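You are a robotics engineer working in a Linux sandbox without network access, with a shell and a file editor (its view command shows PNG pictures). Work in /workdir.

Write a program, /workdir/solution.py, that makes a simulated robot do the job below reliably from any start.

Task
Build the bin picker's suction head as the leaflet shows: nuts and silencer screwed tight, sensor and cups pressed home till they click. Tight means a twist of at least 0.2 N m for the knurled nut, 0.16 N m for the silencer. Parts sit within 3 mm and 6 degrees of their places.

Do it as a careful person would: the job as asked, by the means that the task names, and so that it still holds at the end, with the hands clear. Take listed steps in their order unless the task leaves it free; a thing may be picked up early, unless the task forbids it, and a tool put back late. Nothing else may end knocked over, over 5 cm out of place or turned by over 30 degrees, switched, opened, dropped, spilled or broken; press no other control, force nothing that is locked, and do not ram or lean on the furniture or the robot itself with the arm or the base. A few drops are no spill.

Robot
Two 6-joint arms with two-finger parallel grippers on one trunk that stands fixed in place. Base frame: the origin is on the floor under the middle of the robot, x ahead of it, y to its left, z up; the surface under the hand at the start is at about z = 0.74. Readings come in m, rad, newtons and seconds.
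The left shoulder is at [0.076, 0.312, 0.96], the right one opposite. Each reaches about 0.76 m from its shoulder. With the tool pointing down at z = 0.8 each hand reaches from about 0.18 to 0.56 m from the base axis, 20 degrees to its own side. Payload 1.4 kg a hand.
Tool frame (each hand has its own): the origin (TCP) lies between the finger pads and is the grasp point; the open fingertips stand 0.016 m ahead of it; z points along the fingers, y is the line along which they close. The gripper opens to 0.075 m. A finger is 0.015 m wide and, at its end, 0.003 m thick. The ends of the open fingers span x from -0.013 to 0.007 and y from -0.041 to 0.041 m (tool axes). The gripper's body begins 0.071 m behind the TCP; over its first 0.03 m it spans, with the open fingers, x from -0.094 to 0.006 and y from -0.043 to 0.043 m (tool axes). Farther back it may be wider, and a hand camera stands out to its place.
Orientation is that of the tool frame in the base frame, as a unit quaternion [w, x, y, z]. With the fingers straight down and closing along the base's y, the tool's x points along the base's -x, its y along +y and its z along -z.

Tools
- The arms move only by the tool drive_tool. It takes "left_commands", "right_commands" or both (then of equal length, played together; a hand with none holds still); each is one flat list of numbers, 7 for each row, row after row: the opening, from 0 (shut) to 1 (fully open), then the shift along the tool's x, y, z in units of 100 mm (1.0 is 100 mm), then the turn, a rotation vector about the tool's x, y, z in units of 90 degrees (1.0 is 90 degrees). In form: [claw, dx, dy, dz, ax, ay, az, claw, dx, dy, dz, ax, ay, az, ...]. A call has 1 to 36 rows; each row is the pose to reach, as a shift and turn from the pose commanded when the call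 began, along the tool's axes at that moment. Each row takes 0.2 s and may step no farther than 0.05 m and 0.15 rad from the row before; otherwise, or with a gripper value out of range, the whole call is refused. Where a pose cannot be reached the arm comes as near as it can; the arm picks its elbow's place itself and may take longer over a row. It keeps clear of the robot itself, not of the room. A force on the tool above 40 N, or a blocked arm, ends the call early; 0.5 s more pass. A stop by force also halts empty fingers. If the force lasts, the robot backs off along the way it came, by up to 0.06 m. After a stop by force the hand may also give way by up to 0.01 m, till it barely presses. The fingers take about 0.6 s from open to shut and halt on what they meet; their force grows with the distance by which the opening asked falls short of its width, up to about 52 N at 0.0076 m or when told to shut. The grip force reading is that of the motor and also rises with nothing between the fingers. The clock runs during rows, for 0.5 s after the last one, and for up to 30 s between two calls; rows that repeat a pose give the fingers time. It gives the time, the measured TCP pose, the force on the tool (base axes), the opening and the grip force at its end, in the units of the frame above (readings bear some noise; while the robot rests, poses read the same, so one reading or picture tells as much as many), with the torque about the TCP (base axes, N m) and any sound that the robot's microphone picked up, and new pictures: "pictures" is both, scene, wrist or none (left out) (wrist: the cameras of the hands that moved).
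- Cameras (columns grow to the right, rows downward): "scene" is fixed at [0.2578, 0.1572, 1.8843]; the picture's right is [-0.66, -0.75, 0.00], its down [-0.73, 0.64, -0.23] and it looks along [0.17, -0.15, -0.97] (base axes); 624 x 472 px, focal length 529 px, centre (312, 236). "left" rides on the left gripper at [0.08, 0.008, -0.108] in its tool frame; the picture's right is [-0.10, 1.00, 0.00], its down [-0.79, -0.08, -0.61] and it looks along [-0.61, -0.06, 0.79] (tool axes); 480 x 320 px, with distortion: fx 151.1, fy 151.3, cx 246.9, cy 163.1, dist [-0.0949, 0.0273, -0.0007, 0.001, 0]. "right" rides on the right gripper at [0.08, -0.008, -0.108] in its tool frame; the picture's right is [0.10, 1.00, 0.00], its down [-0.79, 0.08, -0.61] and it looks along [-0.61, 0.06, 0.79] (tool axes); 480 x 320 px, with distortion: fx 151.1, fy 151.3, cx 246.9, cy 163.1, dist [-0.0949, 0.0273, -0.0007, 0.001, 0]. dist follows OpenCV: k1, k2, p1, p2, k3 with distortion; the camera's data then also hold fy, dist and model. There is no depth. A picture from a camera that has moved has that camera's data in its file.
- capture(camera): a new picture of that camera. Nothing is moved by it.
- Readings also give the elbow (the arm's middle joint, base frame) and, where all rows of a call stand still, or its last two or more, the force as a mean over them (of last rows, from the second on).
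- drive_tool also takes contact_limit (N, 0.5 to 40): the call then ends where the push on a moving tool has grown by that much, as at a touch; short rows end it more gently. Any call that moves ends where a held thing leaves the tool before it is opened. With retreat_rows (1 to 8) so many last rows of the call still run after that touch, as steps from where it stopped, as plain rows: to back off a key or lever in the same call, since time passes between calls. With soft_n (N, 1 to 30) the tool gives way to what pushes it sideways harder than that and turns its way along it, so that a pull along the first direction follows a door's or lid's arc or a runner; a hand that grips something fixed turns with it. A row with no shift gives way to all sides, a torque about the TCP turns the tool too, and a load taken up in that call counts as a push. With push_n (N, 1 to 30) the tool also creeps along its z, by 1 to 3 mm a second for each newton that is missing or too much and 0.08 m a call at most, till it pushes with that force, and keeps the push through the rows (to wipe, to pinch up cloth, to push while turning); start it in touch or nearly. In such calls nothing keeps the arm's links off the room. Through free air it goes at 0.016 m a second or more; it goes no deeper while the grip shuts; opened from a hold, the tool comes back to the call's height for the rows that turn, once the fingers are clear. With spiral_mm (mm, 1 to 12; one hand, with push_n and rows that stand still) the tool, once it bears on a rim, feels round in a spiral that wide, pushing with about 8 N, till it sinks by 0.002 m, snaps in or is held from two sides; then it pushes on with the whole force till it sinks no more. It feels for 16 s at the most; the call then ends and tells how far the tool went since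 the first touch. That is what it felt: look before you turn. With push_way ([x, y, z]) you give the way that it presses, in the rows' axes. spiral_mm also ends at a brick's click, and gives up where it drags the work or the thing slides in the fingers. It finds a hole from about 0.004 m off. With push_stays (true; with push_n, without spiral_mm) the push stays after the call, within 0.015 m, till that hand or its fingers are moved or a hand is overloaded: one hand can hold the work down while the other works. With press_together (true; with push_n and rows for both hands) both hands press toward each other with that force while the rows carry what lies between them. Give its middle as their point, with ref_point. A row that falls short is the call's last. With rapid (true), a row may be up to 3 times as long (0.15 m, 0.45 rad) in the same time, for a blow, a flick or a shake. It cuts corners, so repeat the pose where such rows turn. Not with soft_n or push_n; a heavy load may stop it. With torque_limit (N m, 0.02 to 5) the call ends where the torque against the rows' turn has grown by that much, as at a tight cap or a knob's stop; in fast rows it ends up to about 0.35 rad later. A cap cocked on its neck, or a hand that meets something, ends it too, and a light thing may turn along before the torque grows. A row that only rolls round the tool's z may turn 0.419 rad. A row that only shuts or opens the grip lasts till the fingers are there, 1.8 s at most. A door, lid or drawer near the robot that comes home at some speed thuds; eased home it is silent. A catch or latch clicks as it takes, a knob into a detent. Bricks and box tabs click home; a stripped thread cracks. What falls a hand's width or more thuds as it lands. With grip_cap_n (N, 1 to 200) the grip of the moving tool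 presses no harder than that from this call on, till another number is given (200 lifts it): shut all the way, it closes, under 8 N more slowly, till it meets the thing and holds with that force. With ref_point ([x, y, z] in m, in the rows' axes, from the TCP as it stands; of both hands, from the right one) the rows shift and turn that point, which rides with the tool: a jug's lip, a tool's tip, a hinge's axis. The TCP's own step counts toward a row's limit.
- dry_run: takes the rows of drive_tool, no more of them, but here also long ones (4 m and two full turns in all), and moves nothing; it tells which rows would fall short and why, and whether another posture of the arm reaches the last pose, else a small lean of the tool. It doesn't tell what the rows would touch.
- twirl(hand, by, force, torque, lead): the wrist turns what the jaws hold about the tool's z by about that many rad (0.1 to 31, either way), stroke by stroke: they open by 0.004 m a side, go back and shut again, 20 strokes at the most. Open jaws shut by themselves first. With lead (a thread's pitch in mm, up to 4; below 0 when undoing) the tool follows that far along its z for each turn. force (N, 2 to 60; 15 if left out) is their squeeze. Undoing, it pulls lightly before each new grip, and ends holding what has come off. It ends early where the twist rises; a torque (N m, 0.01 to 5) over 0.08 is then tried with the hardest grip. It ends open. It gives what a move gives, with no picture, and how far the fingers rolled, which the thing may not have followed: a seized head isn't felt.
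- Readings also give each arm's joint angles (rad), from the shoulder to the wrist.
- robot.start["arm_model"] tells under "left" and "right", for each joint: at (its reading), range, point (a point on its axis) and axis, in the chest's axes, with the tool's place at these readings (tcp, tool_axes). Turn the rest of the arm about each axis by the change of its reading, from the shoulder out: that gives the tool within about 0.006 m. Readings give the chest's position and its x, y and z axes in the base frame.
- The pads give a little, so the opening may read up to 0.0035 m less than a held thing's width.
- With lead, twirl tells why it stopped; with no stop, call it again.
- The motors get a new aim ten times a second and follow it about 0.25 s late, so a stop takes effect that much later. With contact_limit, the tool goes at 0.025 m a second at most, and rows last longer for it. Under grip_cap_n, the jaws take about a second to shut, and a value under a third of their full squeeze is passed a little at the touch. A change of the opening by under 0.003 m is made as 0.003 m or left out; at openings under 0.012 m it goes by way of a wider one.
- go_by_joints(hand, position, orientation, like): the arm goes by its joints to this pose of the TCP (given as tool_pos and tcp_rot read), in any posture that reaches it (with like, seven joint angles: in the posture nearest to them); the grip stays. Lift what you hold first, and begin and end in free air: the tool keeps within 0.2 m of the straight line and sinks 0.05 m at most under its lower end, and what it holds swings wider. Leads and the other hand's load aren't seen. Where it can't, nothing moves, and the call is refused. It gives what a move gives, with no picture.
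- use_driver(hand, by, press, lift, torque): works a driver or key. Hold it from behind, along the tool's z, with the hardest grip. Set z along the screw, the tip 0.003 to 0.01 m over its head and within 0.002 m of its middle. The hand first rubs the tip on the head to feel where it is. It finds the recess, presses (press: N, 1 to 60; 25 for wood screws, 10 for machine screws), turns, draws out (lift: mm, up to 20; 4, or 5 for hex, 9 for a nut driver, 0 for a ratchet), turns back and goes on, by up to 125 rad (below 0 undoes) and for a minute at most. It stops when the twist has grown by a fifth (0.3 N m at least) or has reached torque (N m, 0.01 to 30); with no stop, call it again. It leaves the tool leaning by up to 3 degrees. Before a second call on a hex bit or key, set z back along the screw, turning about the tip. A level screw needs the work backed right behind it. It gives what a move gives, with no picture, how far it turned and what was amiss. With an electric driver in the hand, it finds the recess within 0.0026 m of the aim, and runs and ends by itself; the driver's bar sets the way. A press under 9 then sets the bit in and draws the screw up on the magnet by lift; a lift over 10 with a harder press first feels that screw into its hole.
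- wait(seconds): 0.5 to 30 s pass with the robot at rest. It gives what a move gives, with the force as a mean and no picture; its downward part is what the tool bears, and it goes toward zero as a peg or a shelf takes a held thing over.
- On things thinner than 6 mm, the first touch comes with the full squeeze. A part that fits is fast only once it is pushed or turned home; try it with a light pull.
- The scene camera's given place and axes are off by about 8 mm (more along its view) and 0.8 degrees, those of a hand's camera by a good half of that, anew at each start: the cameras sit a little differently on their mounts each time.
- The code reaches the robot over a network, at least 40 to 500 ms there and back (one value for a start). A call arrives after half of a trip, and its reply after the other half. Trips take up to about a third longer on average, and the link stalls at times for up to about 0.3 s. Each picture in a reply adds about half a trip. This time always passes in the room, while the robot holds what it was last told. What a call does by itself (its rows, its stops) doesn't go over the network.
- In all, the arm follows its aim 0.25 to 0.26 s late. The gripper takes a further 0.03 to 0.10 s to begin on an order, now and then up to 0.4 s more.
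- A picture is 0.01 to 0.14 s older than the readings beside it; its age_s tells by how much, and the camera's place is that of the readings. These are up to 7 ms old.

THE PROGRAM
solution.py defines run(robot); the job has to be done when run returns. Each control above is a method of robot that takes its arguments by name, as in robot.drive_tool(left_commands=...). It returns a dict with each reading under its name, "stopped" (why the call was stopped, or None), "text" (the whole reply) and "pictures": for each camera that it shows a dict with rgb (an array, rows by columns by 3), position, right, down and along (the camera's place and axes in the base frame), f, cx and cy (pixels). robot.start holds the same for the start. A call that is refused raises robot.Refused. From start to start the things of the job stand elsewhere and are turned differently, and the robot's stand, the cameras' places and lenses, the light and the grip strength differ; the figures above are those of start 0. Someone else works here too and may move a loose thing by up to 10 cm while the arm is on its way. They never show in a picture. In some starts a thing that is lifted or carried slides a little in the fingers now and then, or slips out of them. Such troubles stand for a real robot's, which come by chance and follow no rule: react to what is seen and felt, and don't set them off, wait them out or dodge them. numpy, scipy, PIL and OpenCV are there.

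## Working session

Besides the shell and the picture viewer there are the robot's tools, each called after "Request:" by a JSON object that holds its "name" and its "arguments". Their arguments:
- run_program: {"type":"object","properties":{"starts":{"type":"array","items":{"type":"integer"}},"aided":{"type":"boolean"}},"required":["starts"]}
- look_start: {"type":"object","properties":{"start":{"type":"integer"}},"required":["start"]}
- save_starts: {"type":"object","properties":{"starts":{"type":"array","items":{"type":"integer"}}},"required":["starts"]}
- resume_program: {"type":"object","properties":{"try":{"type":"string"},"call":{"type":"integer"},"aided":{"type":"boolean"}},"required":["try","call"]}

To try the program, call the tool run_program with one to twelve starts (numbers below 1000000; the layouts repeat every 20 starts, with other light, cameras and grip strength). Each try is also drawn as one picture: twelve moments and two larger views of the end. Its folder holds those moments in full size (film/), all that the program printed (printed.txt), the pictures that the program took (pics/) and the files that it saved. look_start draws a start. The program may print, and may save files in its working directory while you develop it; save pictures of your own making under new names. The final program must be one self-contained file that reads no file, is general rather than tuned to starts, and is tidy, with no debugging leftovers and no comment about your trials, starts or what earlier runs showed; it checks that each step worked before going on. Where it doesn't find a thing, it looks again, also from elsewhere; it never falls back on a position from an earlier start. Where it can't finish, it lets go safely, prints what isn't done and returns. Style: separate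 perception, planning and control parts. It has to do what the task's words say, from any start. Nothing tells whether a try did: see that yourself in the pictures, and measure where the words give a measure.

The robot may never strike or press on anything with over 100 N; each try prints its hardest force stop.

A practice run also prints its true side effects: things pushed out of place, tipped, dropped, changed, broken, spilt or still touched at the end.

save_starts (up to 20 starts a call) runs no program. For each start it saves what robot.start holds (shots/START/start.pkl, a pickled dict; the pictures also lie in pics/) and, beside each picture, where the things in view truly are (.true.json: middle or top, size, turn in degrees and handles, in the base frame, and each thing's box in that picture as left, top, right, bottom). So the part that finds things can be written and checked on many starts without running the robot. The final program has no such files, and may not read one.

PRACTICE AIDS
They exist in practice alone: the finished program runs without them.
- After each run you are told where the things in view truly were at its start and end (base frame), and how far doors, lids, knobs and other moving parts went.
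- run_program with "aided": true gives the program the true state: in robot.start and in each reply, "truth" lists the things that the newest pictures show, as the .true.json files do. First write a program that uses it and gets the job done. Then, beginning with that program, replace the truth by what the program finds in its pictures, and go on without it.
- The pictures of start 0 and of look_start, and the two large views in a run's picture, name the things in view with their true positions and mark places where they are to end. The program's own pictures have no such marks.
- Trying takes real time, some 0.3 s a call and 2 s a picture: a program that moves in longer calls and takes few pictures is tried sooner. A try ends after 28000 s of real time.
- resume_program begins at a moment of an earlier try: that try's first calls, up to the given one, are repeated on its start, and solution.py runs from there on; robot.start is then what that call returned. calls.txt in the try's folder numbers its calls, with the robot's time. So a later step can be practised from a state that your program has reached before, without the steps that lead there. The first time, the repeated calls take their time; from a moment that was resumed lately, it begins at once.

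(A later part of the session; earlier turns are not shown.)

```bash
cd /workdir; cat src/e_planning.py; cat dev/n2.py; cat dev/n5.py; cat ed.py
```

```text
# ======================================================================================
# Planning: what an arm can reach, and with which attitude the hand is clear of the things
# ======================================================================================

class Arm:
    """The arm's kinematics in its working posture (elbow up)."""
    SHOULDER, UPPER, FORE, BEND, WRIST = 20.0, 263.8, 252.2, 0.2402, 74.0
    WRIST_IN_TOOL = np.array([-44.0, 0.0, -166.3])
    STIFFNESS = np.array([75, 72, 70, 13, 10, 10]) * 1000.0     # N mm per rad
    FRICTION = np.array([2.2, 8, 6, 5, 3.5, 2]) / 1000          # rad by which each joint trails its aim

    def __init__(self, start, side):
        self.base = (np.array(start['chest position']) + np.array(start['arm_model'][side]['point'][0]) * [1, 1, 0]) * 1000
        self.drift = Drift(self)
        self.span = 513.0       # the farthest from the shoulder that the knuckle may go

    def solve(self, T):
        """The joints' axes, a point on each, and the least angle by which they keep off their limits."""
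        wrist, finger = carry(T, self.WRIST_IN_TOOL), T[:3, 2]
        out = (wrist - self.base) * [1, 1, 0]
        out /= norm(out)
        side = np.cross(UP, out)
        forward = np.cross(finger, side)
        forward /= norm(forward)
        shoulder = self.base + self.SHOULDER * out
        knuckle = wrist + self.WRIST * np.cross(forward, side)
        r, z = (knuckle - shoulder) @ out, knuckle[2] - shoulder[2]
        cosine = (r * r + z * z - self.UPPER ** 2 - self.FORE ** 2) / (2 * self.UPPER * self.FORE)
        fold = np.arccos(np.clip(cosine, -1, 1))
        lift = np.arctan2(r, z) - np.arctan2(self.FORE * np.sin(fold), self.UPPER + self.FORE * np.cos(fold))
        elbow = shoulder + self.UPPER * (np.sin(lift) * out + np.cos(lift) * UP)
        pitch = np.pi - np.arctan2(forward[2], forward @ out) - lift - fold - self.BEND
        roll = np.arctan2(T[:3, 1] @ forward, -T[:3, 0] @ forward)
        stretch = (self.span - np.hypot(r, z)) / 65
        margin = min(stretch, 2.7 - fold, 1.536 - abs(pitch), 2.06 - abs(roll), 2.05 - lift, 1.5 + lift)
        return (np.array([UP, side, side, side, forward, finger]),
                np.array([self.base, shoulder, elbow, knuckle, wrist, wrist]), margin)

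    def margin(self, T):
        return self.solve(twisted(T, -self.drift.trend(T)))[2]

    def azimuth(self, T):
        x, y, _ = carry(T, self.WRIST_IN_TOOL) - self.base
        return np.arctan2(y, x)

    def bearing(self, place):
        return np.arctan2(place[1] - self.base[1], place[0] - self.base[0])

    def jacobian(self, T):
        axes, points, _ = self.solve(T)
        return np.r_[np.cross(axes, T[:3, 3] - points).T, axes.T]

    def aim_for(self, T, before, force, point):
        """The aim that brings the soft joints from before to T and makes them exert the force at the point."""
        axes, points, _ = self.solve(T)
        motion = np.linalg.lstsq(self.jacobian(T), difference(T, before), rcond=None)[0]
        angles = (self.FRICTION * np.tanh(motion / self.FRICTION)
                  + (np.cross(point - points, force) * axes).sum(1) / self.STIFFNESS)
        for axis, pivot, angle in zip(axes[::-1], points[::-1], angles[::-1]):
            T = twisted(T, np.r_[0, 0, 0, axis * angle], pivot)
        return T


class Drift:
    """Learns, from the camera, how far the hand truly lies from where the motors read it.

    A Gaussian process: offsets of the joints, the tool and the bench, sag under the arm's weight and the
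    first joint's play, plus what nearby poses and recent looks have in common.
    """
    PLAY = 0.0045
    SPREAD = np.r_[[0.02] * 3, [0.035] * 3, [3.0] * 3, [0.03] * 3, [0.015] * 3, 0.001, [4.0] * 3]
    UNIT = np.r_[[1.0] * 3, [0.004] * 3]

    def __init__(self, arm):
        self.arm, self.looks, self.weights, self.causes = arm, [], np.zeros(0), np.zeros(len(self.SPREAD))

    def describe(self, T, lag):
        _, points, _ = self.arm.solve(T)
        J, frame = self.arm.jacobian(T), np.kron(np.eye(2), T[:3, :3])
        lever = np.linalg.norm((carry(T, (-30, 0, -110)) - points[1:4])[:, :2], axis=1) / 400
        features = np.c_[J, frame, J[:, 1:4] * lever, J[:, 0] * lag / self.PLAY * 2, np.eye(6, 3)]
        features = features * self.SPREAD / self.UNIT[:, None]
        return features, np.r_[T[:3, 3], carry(T, (0, 0, -150)), carry(T, (80, 0, 0))], J[:, 0] * lag

    @staticmethod
    def covariance(a, b, looks_apart):
        common = 1.5 ** 2 * np.exp(-0.5 * (norm(a[1] - b[1]) / 150) ** 2)
        common += 0.8 ** 2 * np.exp(-norm(a[1] - b[1]) / 60 - looks_apart / 3)
        return a[0] @ b[0].T + common * np.eye(6)

    def learn(self, read, lag, true):
        at = self.describe(read, lag)
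        self.looks = self.looks[-39:] + [(at, (difference(true, read) - at[2]) / self.UNIT)]
        K = np.block([[self.covariance(a, b, abs(i - j)) for j, (b, _) in enumerate(self.looks)]
                      for i, (a, _) in enumerate(self.looks)])
        self.weights = np.linalg.solve(K + 0.02 * np.eye(len(K)), np.concatenate([seen for _, seen in self.looks]))
        self.causes = np.vstack([at[0] for at, _ in self.looks]).T @ self.weights

    def trend(self, read):
        """The offset, roughly and quickly."""
        return self.describe(read, 0)[0] @ self.causes * self.UNIT

    def offset(self, read, lag):
        at = self.describe(read, lag)
        if not self.looks:
            return at[2]
        k = np.hstack([self.covariance(at, b, len(self.looks) - 1 - j) for j, (b, _) in enumerate(self.looks)])
        return at[2] + k @ self.weights * self.UNIT


def gaps(points, things):
    """How near the points come to the table and to each solid of the things (negative inside)."""
    found = [points[:, 2].min() - TABLE]
    for thing in things:
        local = carry(inverse(thing.T), points)
        found += [(local @ shape.planes[:, :3].T + shape.planes[:, 3]).max(1).min()
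                  for shape in thing.shapes if shape.planes is not None]
    return np.array(found)


def span_to(thing, place):
    """How far the place is from the thing's middle line, seen from above."""
    x, y, _ = carry(inverse(thing.T), place)
    return np.hypot(x, max(abs(y) - HALF_LENGTHS.get(thing.kind, 0), 0))


def near(things, place, radius):
    return [thing for thing in things if span_to(thing, place) < radius]


PINCH = np.array([1.0, 0.0, 11.0])


def pinching(place, heading, lean):
    """The tool's pose with the middle of the fingertips' pads at the place."""
    axes = tool_axes(heading, lean)
    return pose(place - axes @ PINCH, axes)


def swing(place, lean, start, end):
    """The tool's poses on its way round the vertical through the place, from one heading to another."""
    n = max(int(np.ceil(abs(end - start) / 0.135)), 1)
    return [pinching(place, heading, lean) for heading in np.linspace(start, end, n + 1)[1:]]


def awkwardness(arm, T, points, obstacles, rise=30):
    """A cost for the hand working at T: near the joints' limits or near the obstacles it is high."""
    margin = min(arm.margin(T), arm.margin(shifted(T, UP * rise)))
    if margin < 0.1:
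        return np.inf
    gap = gaps(carry(T, points), obstacles)
    return (40 * max(0.45 - margin, 0) ** 2 + 0.1 * np.sum(np.maximum(6 - gap, 0) ** 2)
            + 20 * np.sum(np.maximum(1 - gap, 0)))


def best_heading(arm, place, lean, opening, obstacles):
    """The cost and the tool's pose of the best way to pinch at the place with this lean."""
    points, obstacles, options = gripper_points(opening), near(obstacles, place, 150), []
    for swing in np.arange(-90, 91, 10) * DEG:
        T = pinching(place, arm.bearing(place) + swing, lean)
        options.append((awkwardness(arm, T, points, obstacles) + 1.5 * swing ** 2, T))
    return min(options, key=lambda option: option[0])


def plan_transfer(arm, source, target, openings, obstacles):
    """The cost, the tool's pose for taking a round thing, and the lean and heading for leaving it upright."""
    options = []
    for lean in np.arange(15, 55, 3) * DEG:
        (a, A), (b, B) = (best_heading(arm, place, lean, opening, obstacles)
                          for place, opening in zip((source, target), openings))
        options.append((a + b + 4 * lean ** 2, A, lean, [yaw_of(B)]))
    return min(options, key=lambda option: option[0])


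def plan_reach_over(arm, place, heading, opening, obstacles):
    """The cost and the tool's pose for pinching close behind an obstacle, at full stretch and with the pads' near edges."""
    points, obstacles, options = gripper_points(opening), near(obstacles, place, 150), []
    for lean in np.arange(10, 31) * DEG:
        for beyond in range(10):
            T = pinching(place + rot(UP * heading)[:, 0] * beyond, heading, lean)
            tight = max(1 - gaps(carry(T, points), obstacles).min(), 0)
            options.append((beyond + 10 * tight ** 2 + 100 * max(0.17 - arm.margin(T), 0), T))
    return min(options, key=lambda option: option[0])


def plan_strokes(arm, place, lean, opening, obstacles):
    """The cost, and the first and last heading, of clockwise strokes about the vertical through the place."""
    points, obstacles = gripper_points(opening), near(obstacles, place, 150)
    headings = arm.bearing(place) + np.arange(70, -71, -10) * DEG
    costs = [awkwardness(arm, pinching(place, heading, lean), points, obstacles) for heading in headings]
    return min((max(costs[i:i + n + 1]) + 25 / n + 0.02 * abs(i + n / 2 - 7), headings[i], headings[i + n])
               for n in range(3, 11) for i in range(len(headings) - n))


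def plan_screwing(arm, source, target, opening, obstacles):
    """The cost, the tool's pose for taking a round thing, and the lean and headings for screwing it down."""
    options = []
    for lean in np.arange(18, 49, 3) * DEG:
        (a, grasp), (b, *headings) = (plan(arm, place, lean, opening, obstacles)
                                      for plan, place in ((best_heading, source), (plan_strokes, target)))
        options.append((a + b + 4 * lean ** 2, grasp, lean, headings))
    return min(options, key=lambda option: option[0])


def plan_long_transfer(arm, thing, target, spot, opening, obstacles):
    """The cost and the tool's pose for pinching a long thing lengthwise, with the fingertips' corners at a spot on it."""
    options, points = [], gripper_points(opening)
    for lean in np.arange(20, 61, 2.5) * DEG:
        axes = tool_axes(0, lean)
        relative = pose(spot - axes @ (FINGER_FRONT, 0, 16), axes)
        cost = sum(awkwardness(arm, T @ relative, points, near(obstacles, T[:3, 3], 250), 45) for T in (thing.T, target))
        options.append((cost + 2 * lean ** 2, thing.T @ relative))
    return min(options, key=lambda option: option[0])


LEAN_FORWARD, LEAN_BACK = 48 * DEG, -36 * DEG     # the most that the hand can lean close over the table


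def plan_tipping_grasp(arm, place, headings, opening, obstacles):
    """The cost and the tool's pose for taking a thing so that the hand can tip it as far as may be.

    The headings to choose from come with costs of their own.
    """
    points, obstacles, options = gripper_points(opening), near(obstacles, place, 200), []
    for heading, cost in headings:
        for lean in np.arange(LEAN_FORWARD, 10 * DEG, -6 * DEG):
            T = pinching(place, heading, lean)
            options.append((cost + awkwardness(arm, T, points, obstacles) + 20 * (LEAN_FORWARD - lean), T))
    return min(options, key=lambda option: option[0])


def plan_tipping_spot(arm, place, opening, obstacles):
    """The pose of a clear spot near the place, turned to a heading at which the hand can lean both ways over it."""
    points, side, options = gripper_points(opening), np.sign(arm.base[1]), []
    for x in range(345, 406, 30):
        for y in range(0, 251, 25):
            spot = np.array([x, side * y, TABLE])
            crowding = sum(max(70 - span_to(thing, spot), 0) for thing in obstacles)
            for swing in np.array([-85, -75, -65, 55, 65, 75, 85]) * DEG:
                heading = arm.bearing(spot) + side * swing
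                cost = max(awkwardness(arm, pinching(spot + UP * 12, heading, lean), points, near(obstacles, spot, 200))
                           for lean in (LEAN_FORWARD, LEAN_BACK))
                options.append((cost + crowding - 3 * np.cos(heading) + norm(spot - place) / 200, pose(spot, rot(UP * heading))))
    return min(options, key=lambda option: option[0])[1]


def within_reach(arm, T, margin=0.2):
    """T, or the nearest pose that the arm reaches on the way to the shoulder, if need be in an easier attitude."""
    back = (arm.base - T[:3, 3]) * [1, 1, 0]
    ease = rotvec(tool_axes(arm.bearing(T[:3, 3]), 20 * DEG) @ T[:3, :3].T)
    for twist in (np.r_[200 * back / norm(back), 0, 0, 0], np.r_[60 * back / norm(back), ease]):
        for part in np.arange(40) / 40:
            trial = twisted(T, part * twist)
            if arm.margin(trial) > margin:
                return trial
    return T


def route(arm, start, goal, points, obstacles, room=18):
    """Poses that lead up from the start, over the obstacles and down to the goal."""
    way = [start] + between(start, goal, 25, 0.2)
    height = max(start[2, 3], goal[2, 3])
    if norm(difference(goal, start)[:2]) > 60:
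        height = max(height, TABLE + 55 - (points @ start[2, :3]).min())
    while height < 1000 and any(
            gaps(carry(shifted(T, UP * (height - T[2, 3])), points), near(obstacles, T[:3, 3], 220)).min() < room for T in way):
        height += 8
    over = [within_reach(arm, shifted(T, UP * (height - T[2, 3]))) for T in [start] + between(start, goal, 90, 0.28)]
    return over + [goal]


def hand_points(opening, load=None, grip=None):
    """Points on the hand and on the underside of its load, in the tool frame."""
    points = gripper_points(opening)
    if load is None:
        return points
    half = HALF_LENGTHS.get(load.kind)
    foot = ([(x, y, 0) for x in (-28, 0, 28) for y in np.linspace(-half, half, 17)] if half
            else np.r_[circle(8)[0] * 15, [(0, 0, 0)]])
    return np.r_[points, carry(grip, foot)]


from replay import *
import time
D=pickle.load(open('nuts.pkl','rb'));rng=np.random.default_rng(0)
def trials(x):
    v=x['view'];v.image=v.picture['rgb'].astype(np.float32)*np.float32(x['gain']);others=near([Thing(k,T) for k,T in x['others']],x['c'],200)
    p=np.r_[x['c'][:2]+rng.normal(0,2.5,2),TABLE];out={}
    for st in STANCES['nut']:
        best=(-1,)
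        for yaw in (np.arange(0,360,45)*DEG if 'lying' in st else [0]):
            t=Thing('nut',pose(p,rot(UP*yaw)),st)
            s=fit([v],[t],{t:(6,6,0.8,0,0,0.3*t.lying)},(6,4,2.5,1.5),others,steady=True)[t]
            best=max(best,(share(s,35),s,t),key=lambda a:a[0])
        out[st]=best
    return out
if __name__=='__main__':
  R=[];t0=time.time()
  for x in D:
    o=trials(x);x['view'].image=None;k=[0,2,1][round(x['tilt']/90)];q=[o[s][0] for s in STANCES['nut']];m=q[k]-max(q[:k]+q[k+1:]);R.append((x['kind'],k,m,q[k]))
    if k or m<0.08: print(x['run'],x['call'],x['kind'],k,np.round(q,2).tolist(),[o[s][1] for s in o],f'{m:.2f}',f"yaw {yaw_of(o['lying nut'][2].T)/DEG:.0f}" if k==2 else '',o[STANCES['nut'][k]][2].place[:2]-x['c'][:2])
  for kind in('near','far'):
    m=np.array([r[2:] for r in R if r[0]==kind and r[1]==0]);print(kind,len(m),np.percentile(m,[0,5,25,50,75],axis=0).T.round(2).tolist())
  print((time.time()-t0)/len(D))
# chart guesses and lying fits: true and false
from replay import *
import time
def lie(p,views,others):
    best=(-1,)
    for yaw in np.arange(0,360,45)*DEG:
        t=Thing('nut',pose(p,rot(UP*yaw)),'lying nut');s=fit(views,[t],{t:(6,6,0.8,0,0,0.3)},(6,4,2.5,1.5),others,steady=True)[t]
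        best=max(best,(share(s,35),s,t),key=lambda a:a[0])
    return best
def go(run,calls):
    run=Run(run)
    for c in calls:
        try: r=run.rec(c)
        except IndexError: continue
        b,h,l=run.scene(r);v=h.view((0,)*6);tr=[t for t in run.reply(c)['truth'] if 'nut' in t['name'] and t['tilt']==90]
        M=b.one('manifold').T;o=np.array([50,-50,0])*(int(run.d.split('start')[1])%20==16)
        cs=[carry(M@inverse(pose(np.array([565.5,49.5,740])+o)),np.array(t['centre'])*1e3) for t in tr]
        b.things=[t for t in b.things if t.kind!='nut' or all(norm(t.place[:2]-x[:2])>30 for x in cs)]
        ch=Chart(v,[t for t in b.things if t.kind in('manifold','gasket','plate')]);out=[]
        for st in('nut','lying nut'):
            for sc,T in ch.guesses(st,TABLE,8):
                true=any(norm(T[:2,3]-x[:2])<20 for x in cs)
                if b.has_room(Thing('nut',T)) or true:
                    q=lie(T[:3,3],[v],near(b.things,T[:3,3],200))
                    if true or q[0]>0.42: out.append(f"{'TRUE' if true else 'f'}{st[0]}{T[:2,3].astype(int).tolist()} {sc:.2f}/{q[0]:.2f}{q[1]}")
        print(run.d[-12:],c,len(cs),*out)
go('038_start116',[217,218,224,225]);go('026_start8',range(174,204))
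for r in('033_start113','033_start116','033_start112','033_start117','032_start100','032_start101','033_start5'):
    R=Run(r);go(r,[x['call'] for x in R.LOOKS if x['width']>70 and x['call']>7][:4])
def sub(f,a,b,n=1):
    p='/workdir/src/'+[x for x in __import__('os').listdir('/workdir/src') if x.startswith(f+'_')][0]
    s=open(p).read();assert s.count(a)>=1,(f,a[:60]);assert n==0 or s.count(a)==n,(f,s.count(a),a[:60]);open(p,'w').write(s.replace(a,b))
def cut(f,a,b):
    p='/workdir/src/'+[x for x in __import__('os').listdir('/workdir/src') if x.startswith(f+'_')][0]
    s=open(p).read();i=s.index(a);j=s.index(b,i) if b else len(s);open(p,'w').write(s[:i]+s[j:]);return s[i:j]
def put(f,a,b,new):
    p='/workdir/src/'+[x for x in __import__('os').listdir('/workdir/src') if x.startswith(f+'_')][0]
    s=open(p).read();i=s.index(a);j=s.index(b,i) if b else len(s);open(p,'w').write(s[:i]+new+s[j:])
```

```bash
cd /workdir; cat src/f_control.py; cat dev/devlib.py; cat dev/x18.py
```

```text
# ======================================================================================
# Control: one hand, where it truly is, and how it moves
# ======================================================================================

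class Leg:
    """A stretch of a move: to a true pose (None stays), pressing with a force, with the jaws at an opening."""

    def __init__(self, goal=None, force=None, opening=None, step=45, turn=0.14, rest=0):
        self.goal, self.force, self.opening = goal, force, opening
        self.step, self.turn, self.rest = step, turn, rest


def turning(place, lean, start, end, force=None):
    """The legs that take the pinching fingers round the vertical through the place, from one heading to another."""
    return [Leg(T, force, turn=0.149) for T in swing(place, lean, start, end)] + [Leg(rest=1)]


class Hand:
    FULL = 75.0     # the jaws' widest opening
    SAG = 9.0       # how far the hand comes to rest below the pose that the robot holds as commanded

    def __init__(self, robot, side):
        self.robot, self.side = robot, side
        self.arm = Arm(robot.start, side)
        self.drift = self.arm.drift
        self.lag = 0.0                      # of the first joint's link behind its motor
        self.load, self.grip = None, None   # the held thing and its pose in the tool frame
        self.weight, self.held_width = 0.0, 0.0
        self.clicks = 0                     # things heard snapping home, less those heard popping off
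        self.take(robot.start)
        self.aim, self.opening = self.read, self.width
        self.aim_checks = 0
        self.mount = inverse(self.read) @ picture_pose(self.picture)
        self.gain = 1.0

    def take(self, reply, way=None):
        w, x, y, z = reply[self.side + '_tcp_rot']
        self.read = pose(np.array(reply[self.side + '_tool_pos']) * 1000, Rotation.from_quat([x, y, z, w]).as_matrix())
        if way is not None:
            self.lag = self.lag_after([*way, self.read])
        self.reply, self.picture = reply, reply.get('pictures', {}).get(self.side)
        self.width = reply[self.side + '_width'] * 1000
        self.force = np.array(reply.get(self.side + '_mean force', reply[self.side + '_wrist_force']))
        self.moment = np.array(reply[self.side + '_moment'])
        heard = str(reply.get('heard'))
        self.clicks += ('snap' in heard or 'click' in heard) - ('pop' in heard)
        self.put(twisted(self.read, self.drift.offset(self.read, self.lag)))

    def put(self, true):
        self.true = true
        if self.load:
            self.load.T = true @ self.grip

    def hold(self, thing, grip, weight):
        self.load, self.grip, self.weight, self.held_width = thing, grip, weight, self.width

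    def let_go(self):
        self.load, self.weight = None, 0.0

    @property
    def emptied(self):
        return self.load is not None and self.width < 0.55 * self.held_width

    def lag_after(self, readings):
        lag = self.lag
        for step in np.diff([self.arm.azimuth(T) for T in readings]):
            lag = np.clip(lag - step, -Drift.PLAY / 2, Drift.PLAY / 2)
        return lag

    def reading_for(self, goal, way=()):
        """What the motors will read when the hand truly is at the goal."""
        wanted = twisted(goal, difference(self.read, self.true))
        for _ in range(2):
            lag = self.lag_after([self.read, *way, wanted])
            wanted = twisted(wanted, difference(goal, twisted(wanted, self.drift.offset(wanted, lag))))
        return wanted

    def follow(self, legs, picture=False, **options):
        """Runs the legs in one go. Returns the reading that the last leg should end with."""
        aims, openings, way = [self.aim], [self.opening], [self.read]
        for leg in legs:
            wanted = way[-1] if leg.goal is None else self.reading_for(leg.goal, way[1:])
            point = carry(wanted @ self.grip, (0, 0, 0)) if self.load else carry(wanted, PINCH)
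            aim = aims[-1] if leg.goal is None and leg.force is None else self.arm.aim_for(
                wanted, way[-1], UP * self.weight + (0 if leg.force is None else np.array(leg.force)), point)
            rows = between(aims[-1], aim, leg.step, leg.turn) + [aim] * leg.rest
            aims, way = aims + rows, way + [wanted]
            openings += [openings[-1] if leg.opening is None else leg.opening] * len(rows)
        for first in range(1, len(aims), 36):
            rows, last = [], min(first + 36, len(aims))
            for T, opening in zip(aims[first:last], openings[first:last]):
                step = inverse(self.aim) @ T
                rows += [np.clip(opening / self.FULL, 0, 1), *(step[:3, 3] / 100), *(rotvec(step[:3, :3]) / (90 * DEG))]
            reply = self.robot.drive_tool(**{self.side + '_commands': [float(x) for x in rows]},
                                          pictures='wrist' if picture and last == len(aims) else 'none', **options)
            self.aim, self.opening = aims[last - 1], openings[last - 1]
            self.take(reply, way[:-1])
            short = 'out of reach' in reply['text']
            if short or reply['stopped']:
                self.aim, self.aim_checks = shifted(self.read, -UP * self.SAG * bool(reply['stopped'])), 0
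                self.arm.span -= 4 * short
                raise Stopped(f"the {self.side} arm was stopped: {reply['stopped'] or 'out of reach'}")
            if self.emptied:
                raise Trouble(f'the {self.load.kind} has left the {self.side} hand')
        return way[-1]

    def travel(self, legs, picture=False):
        """Follows legs that end in free air, where the reading shows how well the aim is known."""
        wanted = self.follow(legs, picture)
        self.aim_checks += 1
        self.aim = twisted(self.aim, difference(self.read, wanted) * max(1 / (self.aim_checks + 0.3), 0.25))

    def view(self, doubt):
        """The newest picture, with the gripper and its load as what hides things in it."""
        riders = [(gripper_solids(self.width), inverse(self.mount))]
        if self.load:
            riders.append((self.load.shapes, inverse(self.mount) @ self.grip))
        view = View(self.picture, self.true @ self.mount, doubt, self.true[:3, 3], self.gain, riders)
        view.reading = self.read, self.lag
        return view

    def seen_at(self, view):
        """Learns from one of its views whose pose has been fitted."""
        true = view.T @ inverse(self.mount)
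        self.drift.learn(*view.reading, true)
        self.put(true if view.picture is self.picture else twisted(self.read, self.drift.offset(self.read, self.lag)))


# ---- dev helpers
import pickle,time,os,sys,traceback,builtins,types
np.set_printoptions(suppress=True,linewidth=220,formatter={'float':lambda x:f'{x:.1f}'},legacy='1.25')
LOG=[];LOOKS=[];SNAPS={};DEV=open('dev.txt','w',buffering=1)
def dev(*a): builtins.print(*a,file=DEV)
def print(*a): dev('!!!!',f'[{ROBOT.n}]',*a);builtins.print(f'[{ROBOT.n}]',*a)
NAMES={'filter cartridge':'filter','ejector nozzle':'nozzle','gasket':'gasket','cup plate':'plate','knurled nut':'nut','silencer':'silencer','proximity sensor':'sensor','large suction cup':'large cup','small suction cup':'small cup'}
class Spy:
    def __init__(s,robot):
        s.r=robot;s.start=robot.start;s.Refused=robot.Refused;s.n=0;s.last=robot.start;s.truth=robot.start.get('truth');s.t0=time.time()
        s.keep('start',{},robot.start)
    job=None
    def keep(s,name,kw,r):
        LOG.append((name,kw,{k:({c:{a:b for a,b in p.items() if a!='rgb'} for c,p in v.items()} if k=='pictures' else v) for k,v in r.items()},time.time()-s.t0))
        for c,p in r.get('pictures',{}).items(): p['call']=s.n;p['cam']=c
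    def __getattr__(s,name):
        f=getattr(s.r,name)
        def g(**kw):
            s.n+=1;r=f(**kw);s.last=r;s.keep(name,kw,r)
            if r.get('truth') and r.get('pictures'): s.truth=r['truth']
            return r
        return g
def true_of(robot,thing):
    ts=[t for t in (robot.truth or []) if NAMES.get(t['name'])==thing.kind]
    if not ts: return None
    c=carry(thing.T,(0,0,thing.height/2))
    try:
        M=robot.job.bench.one('manifold').T;o=np.array([50,-50,0])*(start_no()%20==16)
        Y=pose(np.array([565.5,49.5,740])+o);c=carry(Y@inverse(M),c)
    except Exception: pass
    t=min(ts,key=lambda t:norm(np.array(t['centre'])*1e3-c))
    return np.array(t['centre'])*1e3,c,t
def tell(robot,hand,tag,thing=None,goal=None):
    s=f'[{robot.n}] {hand.side[0]} {tag} w={hand.width:.1f} F={hand.force} Mz={hand.moment[2]:.2f}'
    if goal is not None:
        d=difference(hand.true,goal);s+=f' off={d[:3]} {d[3:]/DEG}'
    if thing is not None and hand.picture is not None:
        r=true_of(robot,thing)
        if r: s+=f' TRUE={r[0].round().astype(int)} {r[2]["tilt"]}/{r[2]["yaw"]:.0f} e-t={r[1]-r[0]}'
    if robot.last.get('stopped'): s+=' STOP '+str(robot.last['stopped'])
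    dev(s)
def state(self,hand):
    return dict(call=hand.picture['call'],side=hand.side,pred=hand.true,read=hand.read,lag=hand.lag,mount=hand.mount,gain=hand.gain,width=hand.width,grip=hand.grip,
             load=self.things.index(hand.load) if hand.load in self.things else None,things=[(t.kind,t.T,t.fitted) for t in self.things],stances=[t.stance for t in self.things])
_look=Bench.look
def look(self,hand,loose=None):
    pred=hand.true;rec=state(self,hand);rec['loose']={self.things.index(t):d for t,d in (loose or {}).items()};LOOKS.append(rec)
    r=_look(self,hand,loose);rec['true']=hand.true;rec['after']=[t.T for t in self.things]
    fx=max((q for t,q in r.items() if t.kind in FIXTURES),default=-1)
    tell(hand.robot,hand,getattr(hand,'who','')+f' q={fx:.2f} sur={difference(hand.true,pred)[:3]} '+' '.join(f'{t.kind}:{r.get(t,-1):.2f}' for t in loose or {}),hand.load or next(iter(loose or {}),None),getattr(hand,'goal',None))
    return r
Bench.look=look
def save(): pickle.dump((LOG,LOOKS),open('log.pkl','wb'));pickle.dump(SNAPS,open('snaps.pkl','wb'))
_follow=Hand.follow
def follow(self,legs,picture=False,**o):
    try: return _follow(self,legs,picture,**o)
    finally:
        self.goal=next((l.goal for l in legs[::-1] if l.goal is not None),None);self.who=sys._getframe(1).f_code.co_name
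        if self.who=='travel': self.who=sys._getframe(2).f_code.co_name
        if not picture or self.reply['stopped'] or self.emptied: tell(self.robot,self,self.who,None,self.goal)
        snd=[l for l in self.reply['text'].splitlines() if not l.startswith(('left_','right_','chest','time_s','right joints','left joints','stops so far'))]
        if snd: dev('      TEXT',snd)
Hand.follow=follow
_m=types.ModuleType('core');sys.modules['core']=_m
for _n,_c in list(globals().items()):
    if isinstance(_c,type) and _c.__module__==__name__: _c.__module__='core';setattr(_m,_n,_c)
Hand.__getstate__=lambda h:{k:v for k,v in h.__dict__.items() if k not in('robot','reply','picture')}
Job.__getstate__=lambda h:{k:v for k,v in h.__dict__.items() if k not in('robot',)}
Bench.__getstate__=lambda h:dict(h.__dict__,last_view=None)
_names={id(v):k for k,v in MODELS.items()}
Thing.__getstate__=lambda t:dict(t.__dict__,shapes=_names.get(id(t.shapes),t.shapes))
def _ss(t,d): t.__dict__.update(d);t.__dict__.setdefault('stance',d['kind']);t.shapes=MODELS[d['shapes']] if isinstance(d['shapes'],str) else d['shapes']
Thing.__setstate__=_ss
def mark(name):
    dev(f'######## {name} call {ROBOT.n} t={ROBOT.last["time_s"]:.0f} cpu={time.process_time():.0f} real={time.time()-ROBOT.t0:.0f}');SNAPS[ROBOT.n]=pickle.dumps(ROBOT.job)
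def restore(robot,run,call):
    job=pickle.loads(pickle.load(open(f'/workdir/runs/{run}/snaps.pkl','rb'))[call]);robot.n=call;LOG[0][1]['n0']=call
    for p in robot.start.get('pictures',{}).values(): p['call']=call
    for h in job.hands: h.robot=robot;h.reply=robot.start;h.picture=robot.start.get('pictures',{}).get(h.side)
    job.robot=robot;robot.job=job
    return job
def start_no(): return int(os.getcwd().split('start')[-1].split('_')[0])
_init=Job.__init__
RESUME=None
def init(self,robot):
    if RESUME: self.__dict__.update(restore(robot,*RESUME).__dict__)
    else: _init(self,robot)
    robot.job=self
Job.__init__=init
_run=run
def run(robot):
    global ROBOT
    ROBOT=robot=Spy(robot)
    try: globals().get('exp',_run)(robot)
    except Exception: traceback.print_exc(file=sys.stdout);traceback.print_exc(file=DEV)
    finally: mark('end');save()
_lwl=Job.look_with_load
def lwl(self,hand):
    g=hand.grip;q=_lwl(self,hand);d=difference(hand.true@hand.grip,hand.true@g)
    r=true_of(hand.robot,hand.load);LOOKS[-1]['grip2']=hand.grip
    dev(f'      load q={q:.2f} moved={d[:3]} {d[3:]/DEG} foot={hand.load.place} rv={rotvec(hand.load.T[:3,:3])/DEG}',f'e-t={r[1]-r[0]}' if r else '')
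    return q
Job.look_with_load=lwl
def _wrap(name,before):
    f=getattr(Job,name)
    def g(self,*a,**k): before(self,*a,**k);return f(self,*a,**k)
    setattr(Job,name,g)
def desc(w): return f"{w.hand.side[0]} c={w.cost:.1f} ln={np.degrees(np.arccos(-w.grasp[2,2])):.0f} h={yaw_of(w.grasp)/DEG:.0f}>{'' if w.headings is None else np.degrees(w.headings).round().astype(int).tolist()}"
_wrap('fit_part',lambda s,*a:mark(f'fit {a}'))
_wrap('recover',lambda s,*a:mark(f'recover {a}'))
_wrap('pick',lambda s,w,t:dev(f'---- pick {t.kind} {t.place} {desc(w)}'))
_survey=Job.survey
def survey(self):
    _survey(self);dev('SURVEY',self.bench.one('manifold').place,f"{yaw_of(self.bench.one('manifold').T)/DEG:.1f}",*[f'{t.kind}{(r[1]-r[0])[:2]}' for t in self.bench.things for r in [true_of(ROBOT,t)] if r])
Job.survey=survey
_build=Job.build
def build(self):
    try: _build(self)
    except Trouble: raise
    except Exception: traceback.print_exc(file=sys.stdout);traceback.print_exc(file=DEV);raise
Job.build=build
RESUME=('033_start116',195)
def exp(robot):
    job=Job(robot);thing=job.choose('nut',-104);thing.lay('upturned nut',thing.T)
    e=lambda:(lambda r:(r[0].round(1),r[1]-r[0],r[2]['tilt'],r[2]['yaw']))(true_of(robot,thing))
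    tour(job,robot,thing)
    for k in range(2):
        mark('tip');job.tip_over(thing);builtins.print(robot.n,thing.stance,e(),yaw_of(thing.T)/DEG)
        tour(job,robot,thing,((-80,42),(-40,36),(0,42),(40,48),(80,42)))
```

```bash
cd /workdir; cat src/c_tracking.py
```

```text
# ======================================================================================
# Perception: fitting the models' edges to the pictures
# ======================================================================================

def picture_pose(picture):
    axes = np.array([picture['right'], picture['down'], picture['along']]).T
    return pose(np.array(picture['position']) * 1000, Rotation.from_matrix(axes).as_matrix())


class View:
    """A picture and the pose of its camera; doubt is how far that may be off, as a twist about the pivot."""

    def __init__(self, picture, T, doubt=(0,) * 6, pivot=None, gain=1.0, riders=()):
        self.picture = picture
        self.image = picture['rgb'].astype(np.float32) * np.float32(gain)
        self.T, self.expected, self.doubt = T, T, np.array(doubt, float)
        self.pivot = T[:3, 3] if pivot is None else pivot
        self.riders = list(riders)      # solids that move with the camera: (shapes, pose in its frame)
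        self.reading = None             # what the arm read as the picture was taken

    @property
    def eye(self):
        return self.T[:3, 3]

    def project(self, points, T=None):
        """Pixels of the points, and which of them lie in the picture."""
        T, lens = self.T if T is None else T, self.picture
        local = (points - T[:3, 3]) @ T[:3, :3]
        x, y = local[:, :2].T / np.maximum(local[:, 2], 0.1)
        r = np.minimum(x * x + y * y, 9)
        k1, k2, p1, p2, k3 = lens.get('dist', np.zeros(5))
        radial = 1 + r * (k1 + r * (k2 + r * k3))
        u = (x * radial + 2 * p1 * x * y + p2 * (r + 2 * x * x)) * lens['f'] + lens['cx']
        v = (y * radial + p1 * (r + 2 * y * y) + 2 * p2 * x * y) * lens.get('fy', lens['f']) + lens['cy']
        rows, columns = self.image.shape[:2]
        return np.c_[u, v], (local[:, 2] > 15) & (r < 4.5) & (u > 3) & (u < columns - 4) & (v > 3) & (v < rows - 4)

    def colours(self, pixels):
        pixels = np.atleast_3d(pixels.T).T.astype(np.float32) if pixels.ndim == 2 else pixels.astype(np.float32)
        return cv2.remap(self.image, pixels[..., 0], pixels[..., 1], cv2.INTER_CUBIC, borderMode=cv2.BORDER_REPLICATE)

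    def hidden(self, points, things):
        """Which points lie behind the things or behind what rides with the camera."""
        behind = np.zeros(len(points), bool)
        length = np.linalg.norm(points - self.eye, axis=1)
        for shapes, T in [(t.shapes, t.T) for t in things] + [(s, self.T @ T) for s, T in self.riders]:
            eye, sight = carry(inverse(T), self.eye), (points - self.eye) @ T[:3, :3]
            for planes in (shape.planes for shape in shapes if shape.planes is not None):
                rate = sight @ planes[:, :3].T
                reach = -(planes[:, :3] @ eye + planes[:, 3] + 0.3) / np.where(np.abs(rate) < 1e-9, 1e-9, rate)
                enter, leave = np.where(rate < 0, reach, 0).max(1), np.where(rate >= 0, reach, 9).min(1)
                behind |= (enter < leave) & (enter < 1 - 1 / length)
        return behind


class Edges:
    """The edge points of some things that a view should show."""

    def __init__(self, view, things, others=()):
        rows = [np.zeros((0, 13))]
        for k, thing in enumerate(things):
            R, eye = thing.T[:3, :3], carry(inverse(thing.T), view.eye)
            for points, tangent, outward, tint, shows in (e for shape in thing.shapes for e in shape.edges(eye)):
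                rows.append(np.c_[carry(thing.T, points), tangent @ R.T, outward @ R.T,
                                  np.tile(np.r_[TINTS[tint], k], (len(points), 1))][shows])
        rows = np.vstack(rows)
        rows = rows[view.project(rows[:, :3])[1]]
        rows = rows[~view.hidden(rows[:, :3], [*things, *others])]
        self.view, self.points, self.tint, self.owner = view, rows[:, :3], rows[:, 9:12], rows[:, 12].astype(int)
        self.pixels = view.project(self.points)[0]
        along = view.project(self.points + 0.1 * rows[:, 3:6])[0] - self.pixels
        out = view.project(self.points + 0.1 * rows[:, 6:9])[0] - self.pixels
        normal = along[:, ::-1] * [1, -1] / (np.linalg.norm(along, axis=1, keepdims=True) + 1e-12)
        self.normal = normal * np.where((normal * out).sum(1) < 0, -1, 1)[:, None]

    def seek(self, reach):
        """How far along each normal the edge lies in the picture (pixels), and how sharp it is there."""
        if not len(self.points):
            return np.zeros(0), np.zeros(0)
        step = 0.25
        s = np.arange(-reach - 1, reach + 1.01, step)
        line = self.pixels[:, None] + s[None, :, None] * self.normal[:, None]
        across = (self.normal[:, ::-1] * [1, -1])[:, None]
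        colours = sum(self.view.colours(line + k * across) for k in (-0.6, 0, 0.6)) / 3
        light = np.minimum(0.35 + colours.mean((1, 2)) / 130, 1)
        profile = (colours * self.tint[:, None]).sum(2) / light[:, None]
        fall, s = (profile[:, :-6] - profile[:, 6:]) / (6 * step), s[3:-3]
        peak = (fall[:, 1:-1] >= fall[:, :-2]) & (fall[:, 1:-1] > fall[:, 2:])
        merit = np.where(peak, fall[:, 1:-1], 0) * np.exp(-0.5 * (s[1:-1] / reach) ** 2)
        i, j = np.arange(len(fall)), merit.argmax(1) + 1
        a, b, c = fall[i, j - 1], fall[i, j], fall[i, j + 1]
        return s[j] + step * np.clip(0.5 * (a - c) / np.minimum(a - 2 * b + c, -1e-6), -1, 1), b * (merit.max(1) > 0)

    def gradient(self):
        """Pixels along each normal per millimetre that the point moves."""
        return np.stack([((self.view.project(self.points + 0.1 * axis)[0] - self.pixels) * self.normal).sum(1) / 0.1
                         for axis in np.eye(3)], axis=1)

    def contrast(self, pixels, blur=1.0):
        """Mean evidence (0 to 1) for the edges lying at each of several sets of pixels."""
        step = self.view.colours(pixels - blur * self.normal) - self.view.colours(pixels + blur * self.normal)
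        return np.clip((step * self.tint).sum(2) / 40, -0.3, 1).mean(1)


def fit(views, things, doubts, reaches=(5, 3, 2, 1.5), others=(), hinge=(0, 0, 0), steady=False):
    """Moves the cameras, and the things that have a doubt, till the edges match the pictures.

    Things turn about the hinge in their own frame. Returns, for each thing, how many of its edge points were matched and how many should show.
    """
    movers = list(views) + [thing for thing in things if thing in doubts]
    doubt = np.concatenate([view.doubt * (not steady) for view in views] + [doubts[thing] for thing in movers[len(views):]])
    starts = [view.expected for view in views] + [thing.T for thing in movers[len(views):]]
    anchors = [carry(inverse(view.expected), view.pivot) for view in views] + [hinge] * (len(movers) - len(views))
    free = doubt > 0
    for reach in reaches:
        pivots = [carry(mover.T, anchor) for mover, anchor in zip(movers, anchors)]
        slopes, offsets, sharpness, owners = [], [], [], []
        for v, view in enumerate(views):
            edges = Edges(view, things, others)
            pull, slope = edges.gradient(), np.zeros((len(edges.points), len(doubt)))
            for m, mover in enumerate(movers):
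                if m == v or m >= len(views):
                    sign = -1.0 if m == v else (edges.owner == things.index(mover))[:, None]
                    slope[:, 6 * m:6 * m + 6] = sign * np.c_[pull, np.cross(edges.points - pivots[m], pull)]
            for store, value in zip((slopes, offsets, sharpness, owners), (slope, *edges.seek(reach), edges.owner)):
                store.append(value)
        slope, offset, sharp, owner = (np.concatenate(x) for x in (slopes, offsets, sharpness, owners))
        slope = slope[:, free] * doubt[free]
        gone = np.concatenate([np.r_[pivot - carry(start, anchor), difference(mover.T, start)[3:]]
                               for mover, start, anchor, pivot in zip(movers, starts, anchors, pivots)])[free] / doubt[free]
        change, noise = np.zeros(free.sum()), max(0.6, reach / 3)
        for _ in range(8):
            weight = np.clip((sharp - 4) / 14, 0, 1) / noise ** 2 / (1 + ((slope @ change - offset) / (0.6 * noise)) ** 2)
            change = np.linalg.solve((slope.T * weight) @ slope + np.eye(len(change)), (slope.T * weight) @ offset - gone)
        twists = np.zeros(len(doubt))
        twists[free] = change * doubt[free]
        for mover, twist, pivot in zip(movers, twists.reshape(-1, 6), pivots):
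            mover.T = twisted(mover.T, twist, pivot)
    matched = (sharp > 5) & (np.abs(slope @ change - offset) < 0.8)
    return {thing: (int(matched[owner == k].sum()), int((owner == k).sum())) for k, thing in enumerate(things)}


def share(support, least=10):
    matched, shown = support
    return matched / max(shown, least)


def swing_camera(view, things, span):
    """Turns the camera, by up to span, to where the things' edges match best."""
    for span, n in ((span, 6), (span / 5, 2)):
        edges = Edges(view, things)
        if not len(edges.points):
            return
        steps = np.linspace(-span, span, 2 * n + 1)
        options = [view.T @ pose(axes=rot([a, b, c])) for a in steps for b in steps for c in steps[::2]]
        pixels = np.array([view.project(edges.points, T)[0] for T in options])
        view.T = options[int(np.argmax(edges.contrast(pixels, 1 + 15 * span)))]


def agreement(support):
    """The share of edge points that matched, but for one thing that may have been moved; none if a fixture is amiss."""
    total = np.sum(list(support.values()), axis=0)
    if any(thing.kind in FIXTURES and counts[1] > max(total[1] / 5, 40) and share(counts) < 0.45 for thing, counts in support.items()):
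        return 0.0
    moved = [counts for thing, counts in support.items() if thing.kind not in FIXTURES and share(counts) < 0.3]
    return max(share(total - counts, 60) for counts in [(0, 0), *moved])


def align(view, things, doubts, spans):
    """Fits the view's pose, and the things that have a doubt, from swings of several spans till the edges match.

    Returns how well they agree, each thing's counts and each thing's pose as fitted.
    """
    before, tries = {thing: thing.T for thing in things}, []
    for span in spans:
        view.T = view.expected
        if span:
            swing_camera(view, things, span)
        support = fit([view], things, doubts, (8, 5, 3, 2, 1.5) if span else (5, 3, 2, 1.5))
        tries.append((agreement(support), support, {thing: thing.T for thing in things}, view.T))
        for thing in things:
            thing.T = before[thing]
        if tries[-1][0] > 0.7:
            break
    quality, support, found, view.T = max(tries, key=lambda result: result[0])
    return quality, support, found


def fit_mount(pictures, mount, width, gain):
    """The camera's pose on the gripper, from where it shows the fingers."""
    fingers = Thing('fingers', pose(), shapes=finger_outline(width))
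    views = [View(picture, mount, gain=gain) for picture in pictures]
    fit(views, [fingers], {fingers: (8, 8, 8, 0, 0, 0)}, (10, 8, 5, 3, 2, 1.5))
    return inverse(fingers.T) @ mount


# ======================================================================================
# Perception: finding things by their colours
# ======================================================================================

PALETTE = dict(table=(140, 100, 64), blue=(25, 70, 130), red=(210, 70, 45), white=(200, 190, 175), dark=(45, 43, 40),
               green=(45, 140, 55), yellow=(215, 160, 25))
# A kind's colour, and the width, length and mean height of the patch that it shows in that colour.
PATCHES = {'manifold': ('blue', 54, 363, 62), 'gasket': ('red', 56, 240, 3), 'plate': ('white', 60, 240, 9),
           'rack': ('dark', 54, 255, 5), 'tray': ('dark', 52, 230, 4),
           'large cup': ('green', 36, 36, 28), 'small cup': ('yellow', 28, 28, 28),
           'nut': ('white', 28, 28, 13), 'lying nut': ('white', 18, 18, 22), 'silencer': ('dark', 36, 36, 20),
           'sensor': ('yellow', 18, 18, 42), 'nozzle': ('yellow', 14, 14, 35), 'filter': ('dark', 20, 20, 20)}


def hue(colours):
    log = np.log(np.maximum(colours, 0) + 14.0)
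    return log - 0.6 * log.mean(-1, keepdims=True)


def table_gain(views):
    """The gain on red, green and blue that gives the table its usual colour in these views."""
    points = np.array([(x, y, TABLE) for x in range(300, 650, 10) for y in range(-450, 450, 10)], float)
    colours = []
    for view in views:
        pixels, inside = view.project(points)
        colours.append(view.colours(pixels)[0][inside & ~view.hidden(points, [])])
    gain = np.array(PALETTE['table']) / np.maximum(np.median(np.vstack(colours), axis=0), 10)
    return np.clip(gain / gain[1], 0.75, 1.3) * np.clip(gain[1], 0.5, 2)


class Chart:
    """The colours in a view, laid out on the table's plane; what the things hide is left blank."""
    STEP = 3.0

    def __init__(self, view, things=()):
        x, y = np.meshgrid(np.arange(200, 800, self.STEP), np.arange(-660, 660, self.STEP))
        self.eye, self.points = view.eye, np.dstack([x, y, np.full_like(x, TABLE)])
        pixels, inside = view.project(self.points.reshape(-1, 3))
        self.known = (inside & ~view.hidden(self.points.reshape(-1, 3), [])).reshape(x.shape)
        seen = hue(view.colours(pixels.reshape(*x.shape, 2)))
        self.labels = np.argmin([((seen - hue(np.array(colour))) ** 2).sum(2) for colour in PALETTE.values()], axis=0)
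        self.labels[view.hidden(self.points.reshape(-1, 3), things).reshape(x.shape)] = -1

    def guesses(self, kind, floor, count):
        """Scores and poses of the patches that look most like such a thing standing at that height."""
        colour, width, length, height = PATCHES[kind]
        scale = (self.eye[2] - TABLE) / (self.eye[2] - floor - height)
        evidence = (((self.labels == list(PALETTE).index(colour)) - 0.5) * self.known).astype(np.float32)
        reach = int((length / 2 + 20) * scale / self.STEP)
        x, y = np.mgrid[-reach:reach + 1, -reach:reach + 1][::-1] * self.STEP / scale
        yaws, scores = np.arange(-90, 90, 4) * DEG if length > width else [0.0], []
        for yaw in yaws:
            across, along = np.abs(x * np.cos(yaw) + y * np.sin(yaw)), np.abs(y * np.cos(yaw) - x * np.sin(yaw))
            outside = np.maximum(across - width / 2, along - length / 2) if length > width else np.hypot(x, y) - width / 2
            core = (np.hypot(x, y) < 7.5) & (kind == 'nut')
            inner, band = (outside < 0) & ~core, (outside > 2) & (outside < 12)
            kernel = inner / inner.sum() - (band + 3 * core) / (band + 3 * core).sum()
            scores.append(cv2.filter2D(evidence, -1, kernel.astype(np.float32)))
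        score, turn, found = np.max(scores, axis=0), np.argmax(scores, axis=0), []
        while len(found) < count and score.max() > 0.12:
            peak = np.unravel_index(score.argmax(), score.shape)
            place = self.eye + (self.points[peak] - self.eye) / scale
            if np.hypot(place[0], abs(place[1]) - 250) < 720:
                found.append((score[peak], pose(np.r_[place[:2], floor], rot(UP * yaws[turn[peak]]))))
            score[np.linalg.norm(self.points - self.points[peak], axis=2) < 0.4 * (width + length) * scale] = 0
        return found
```

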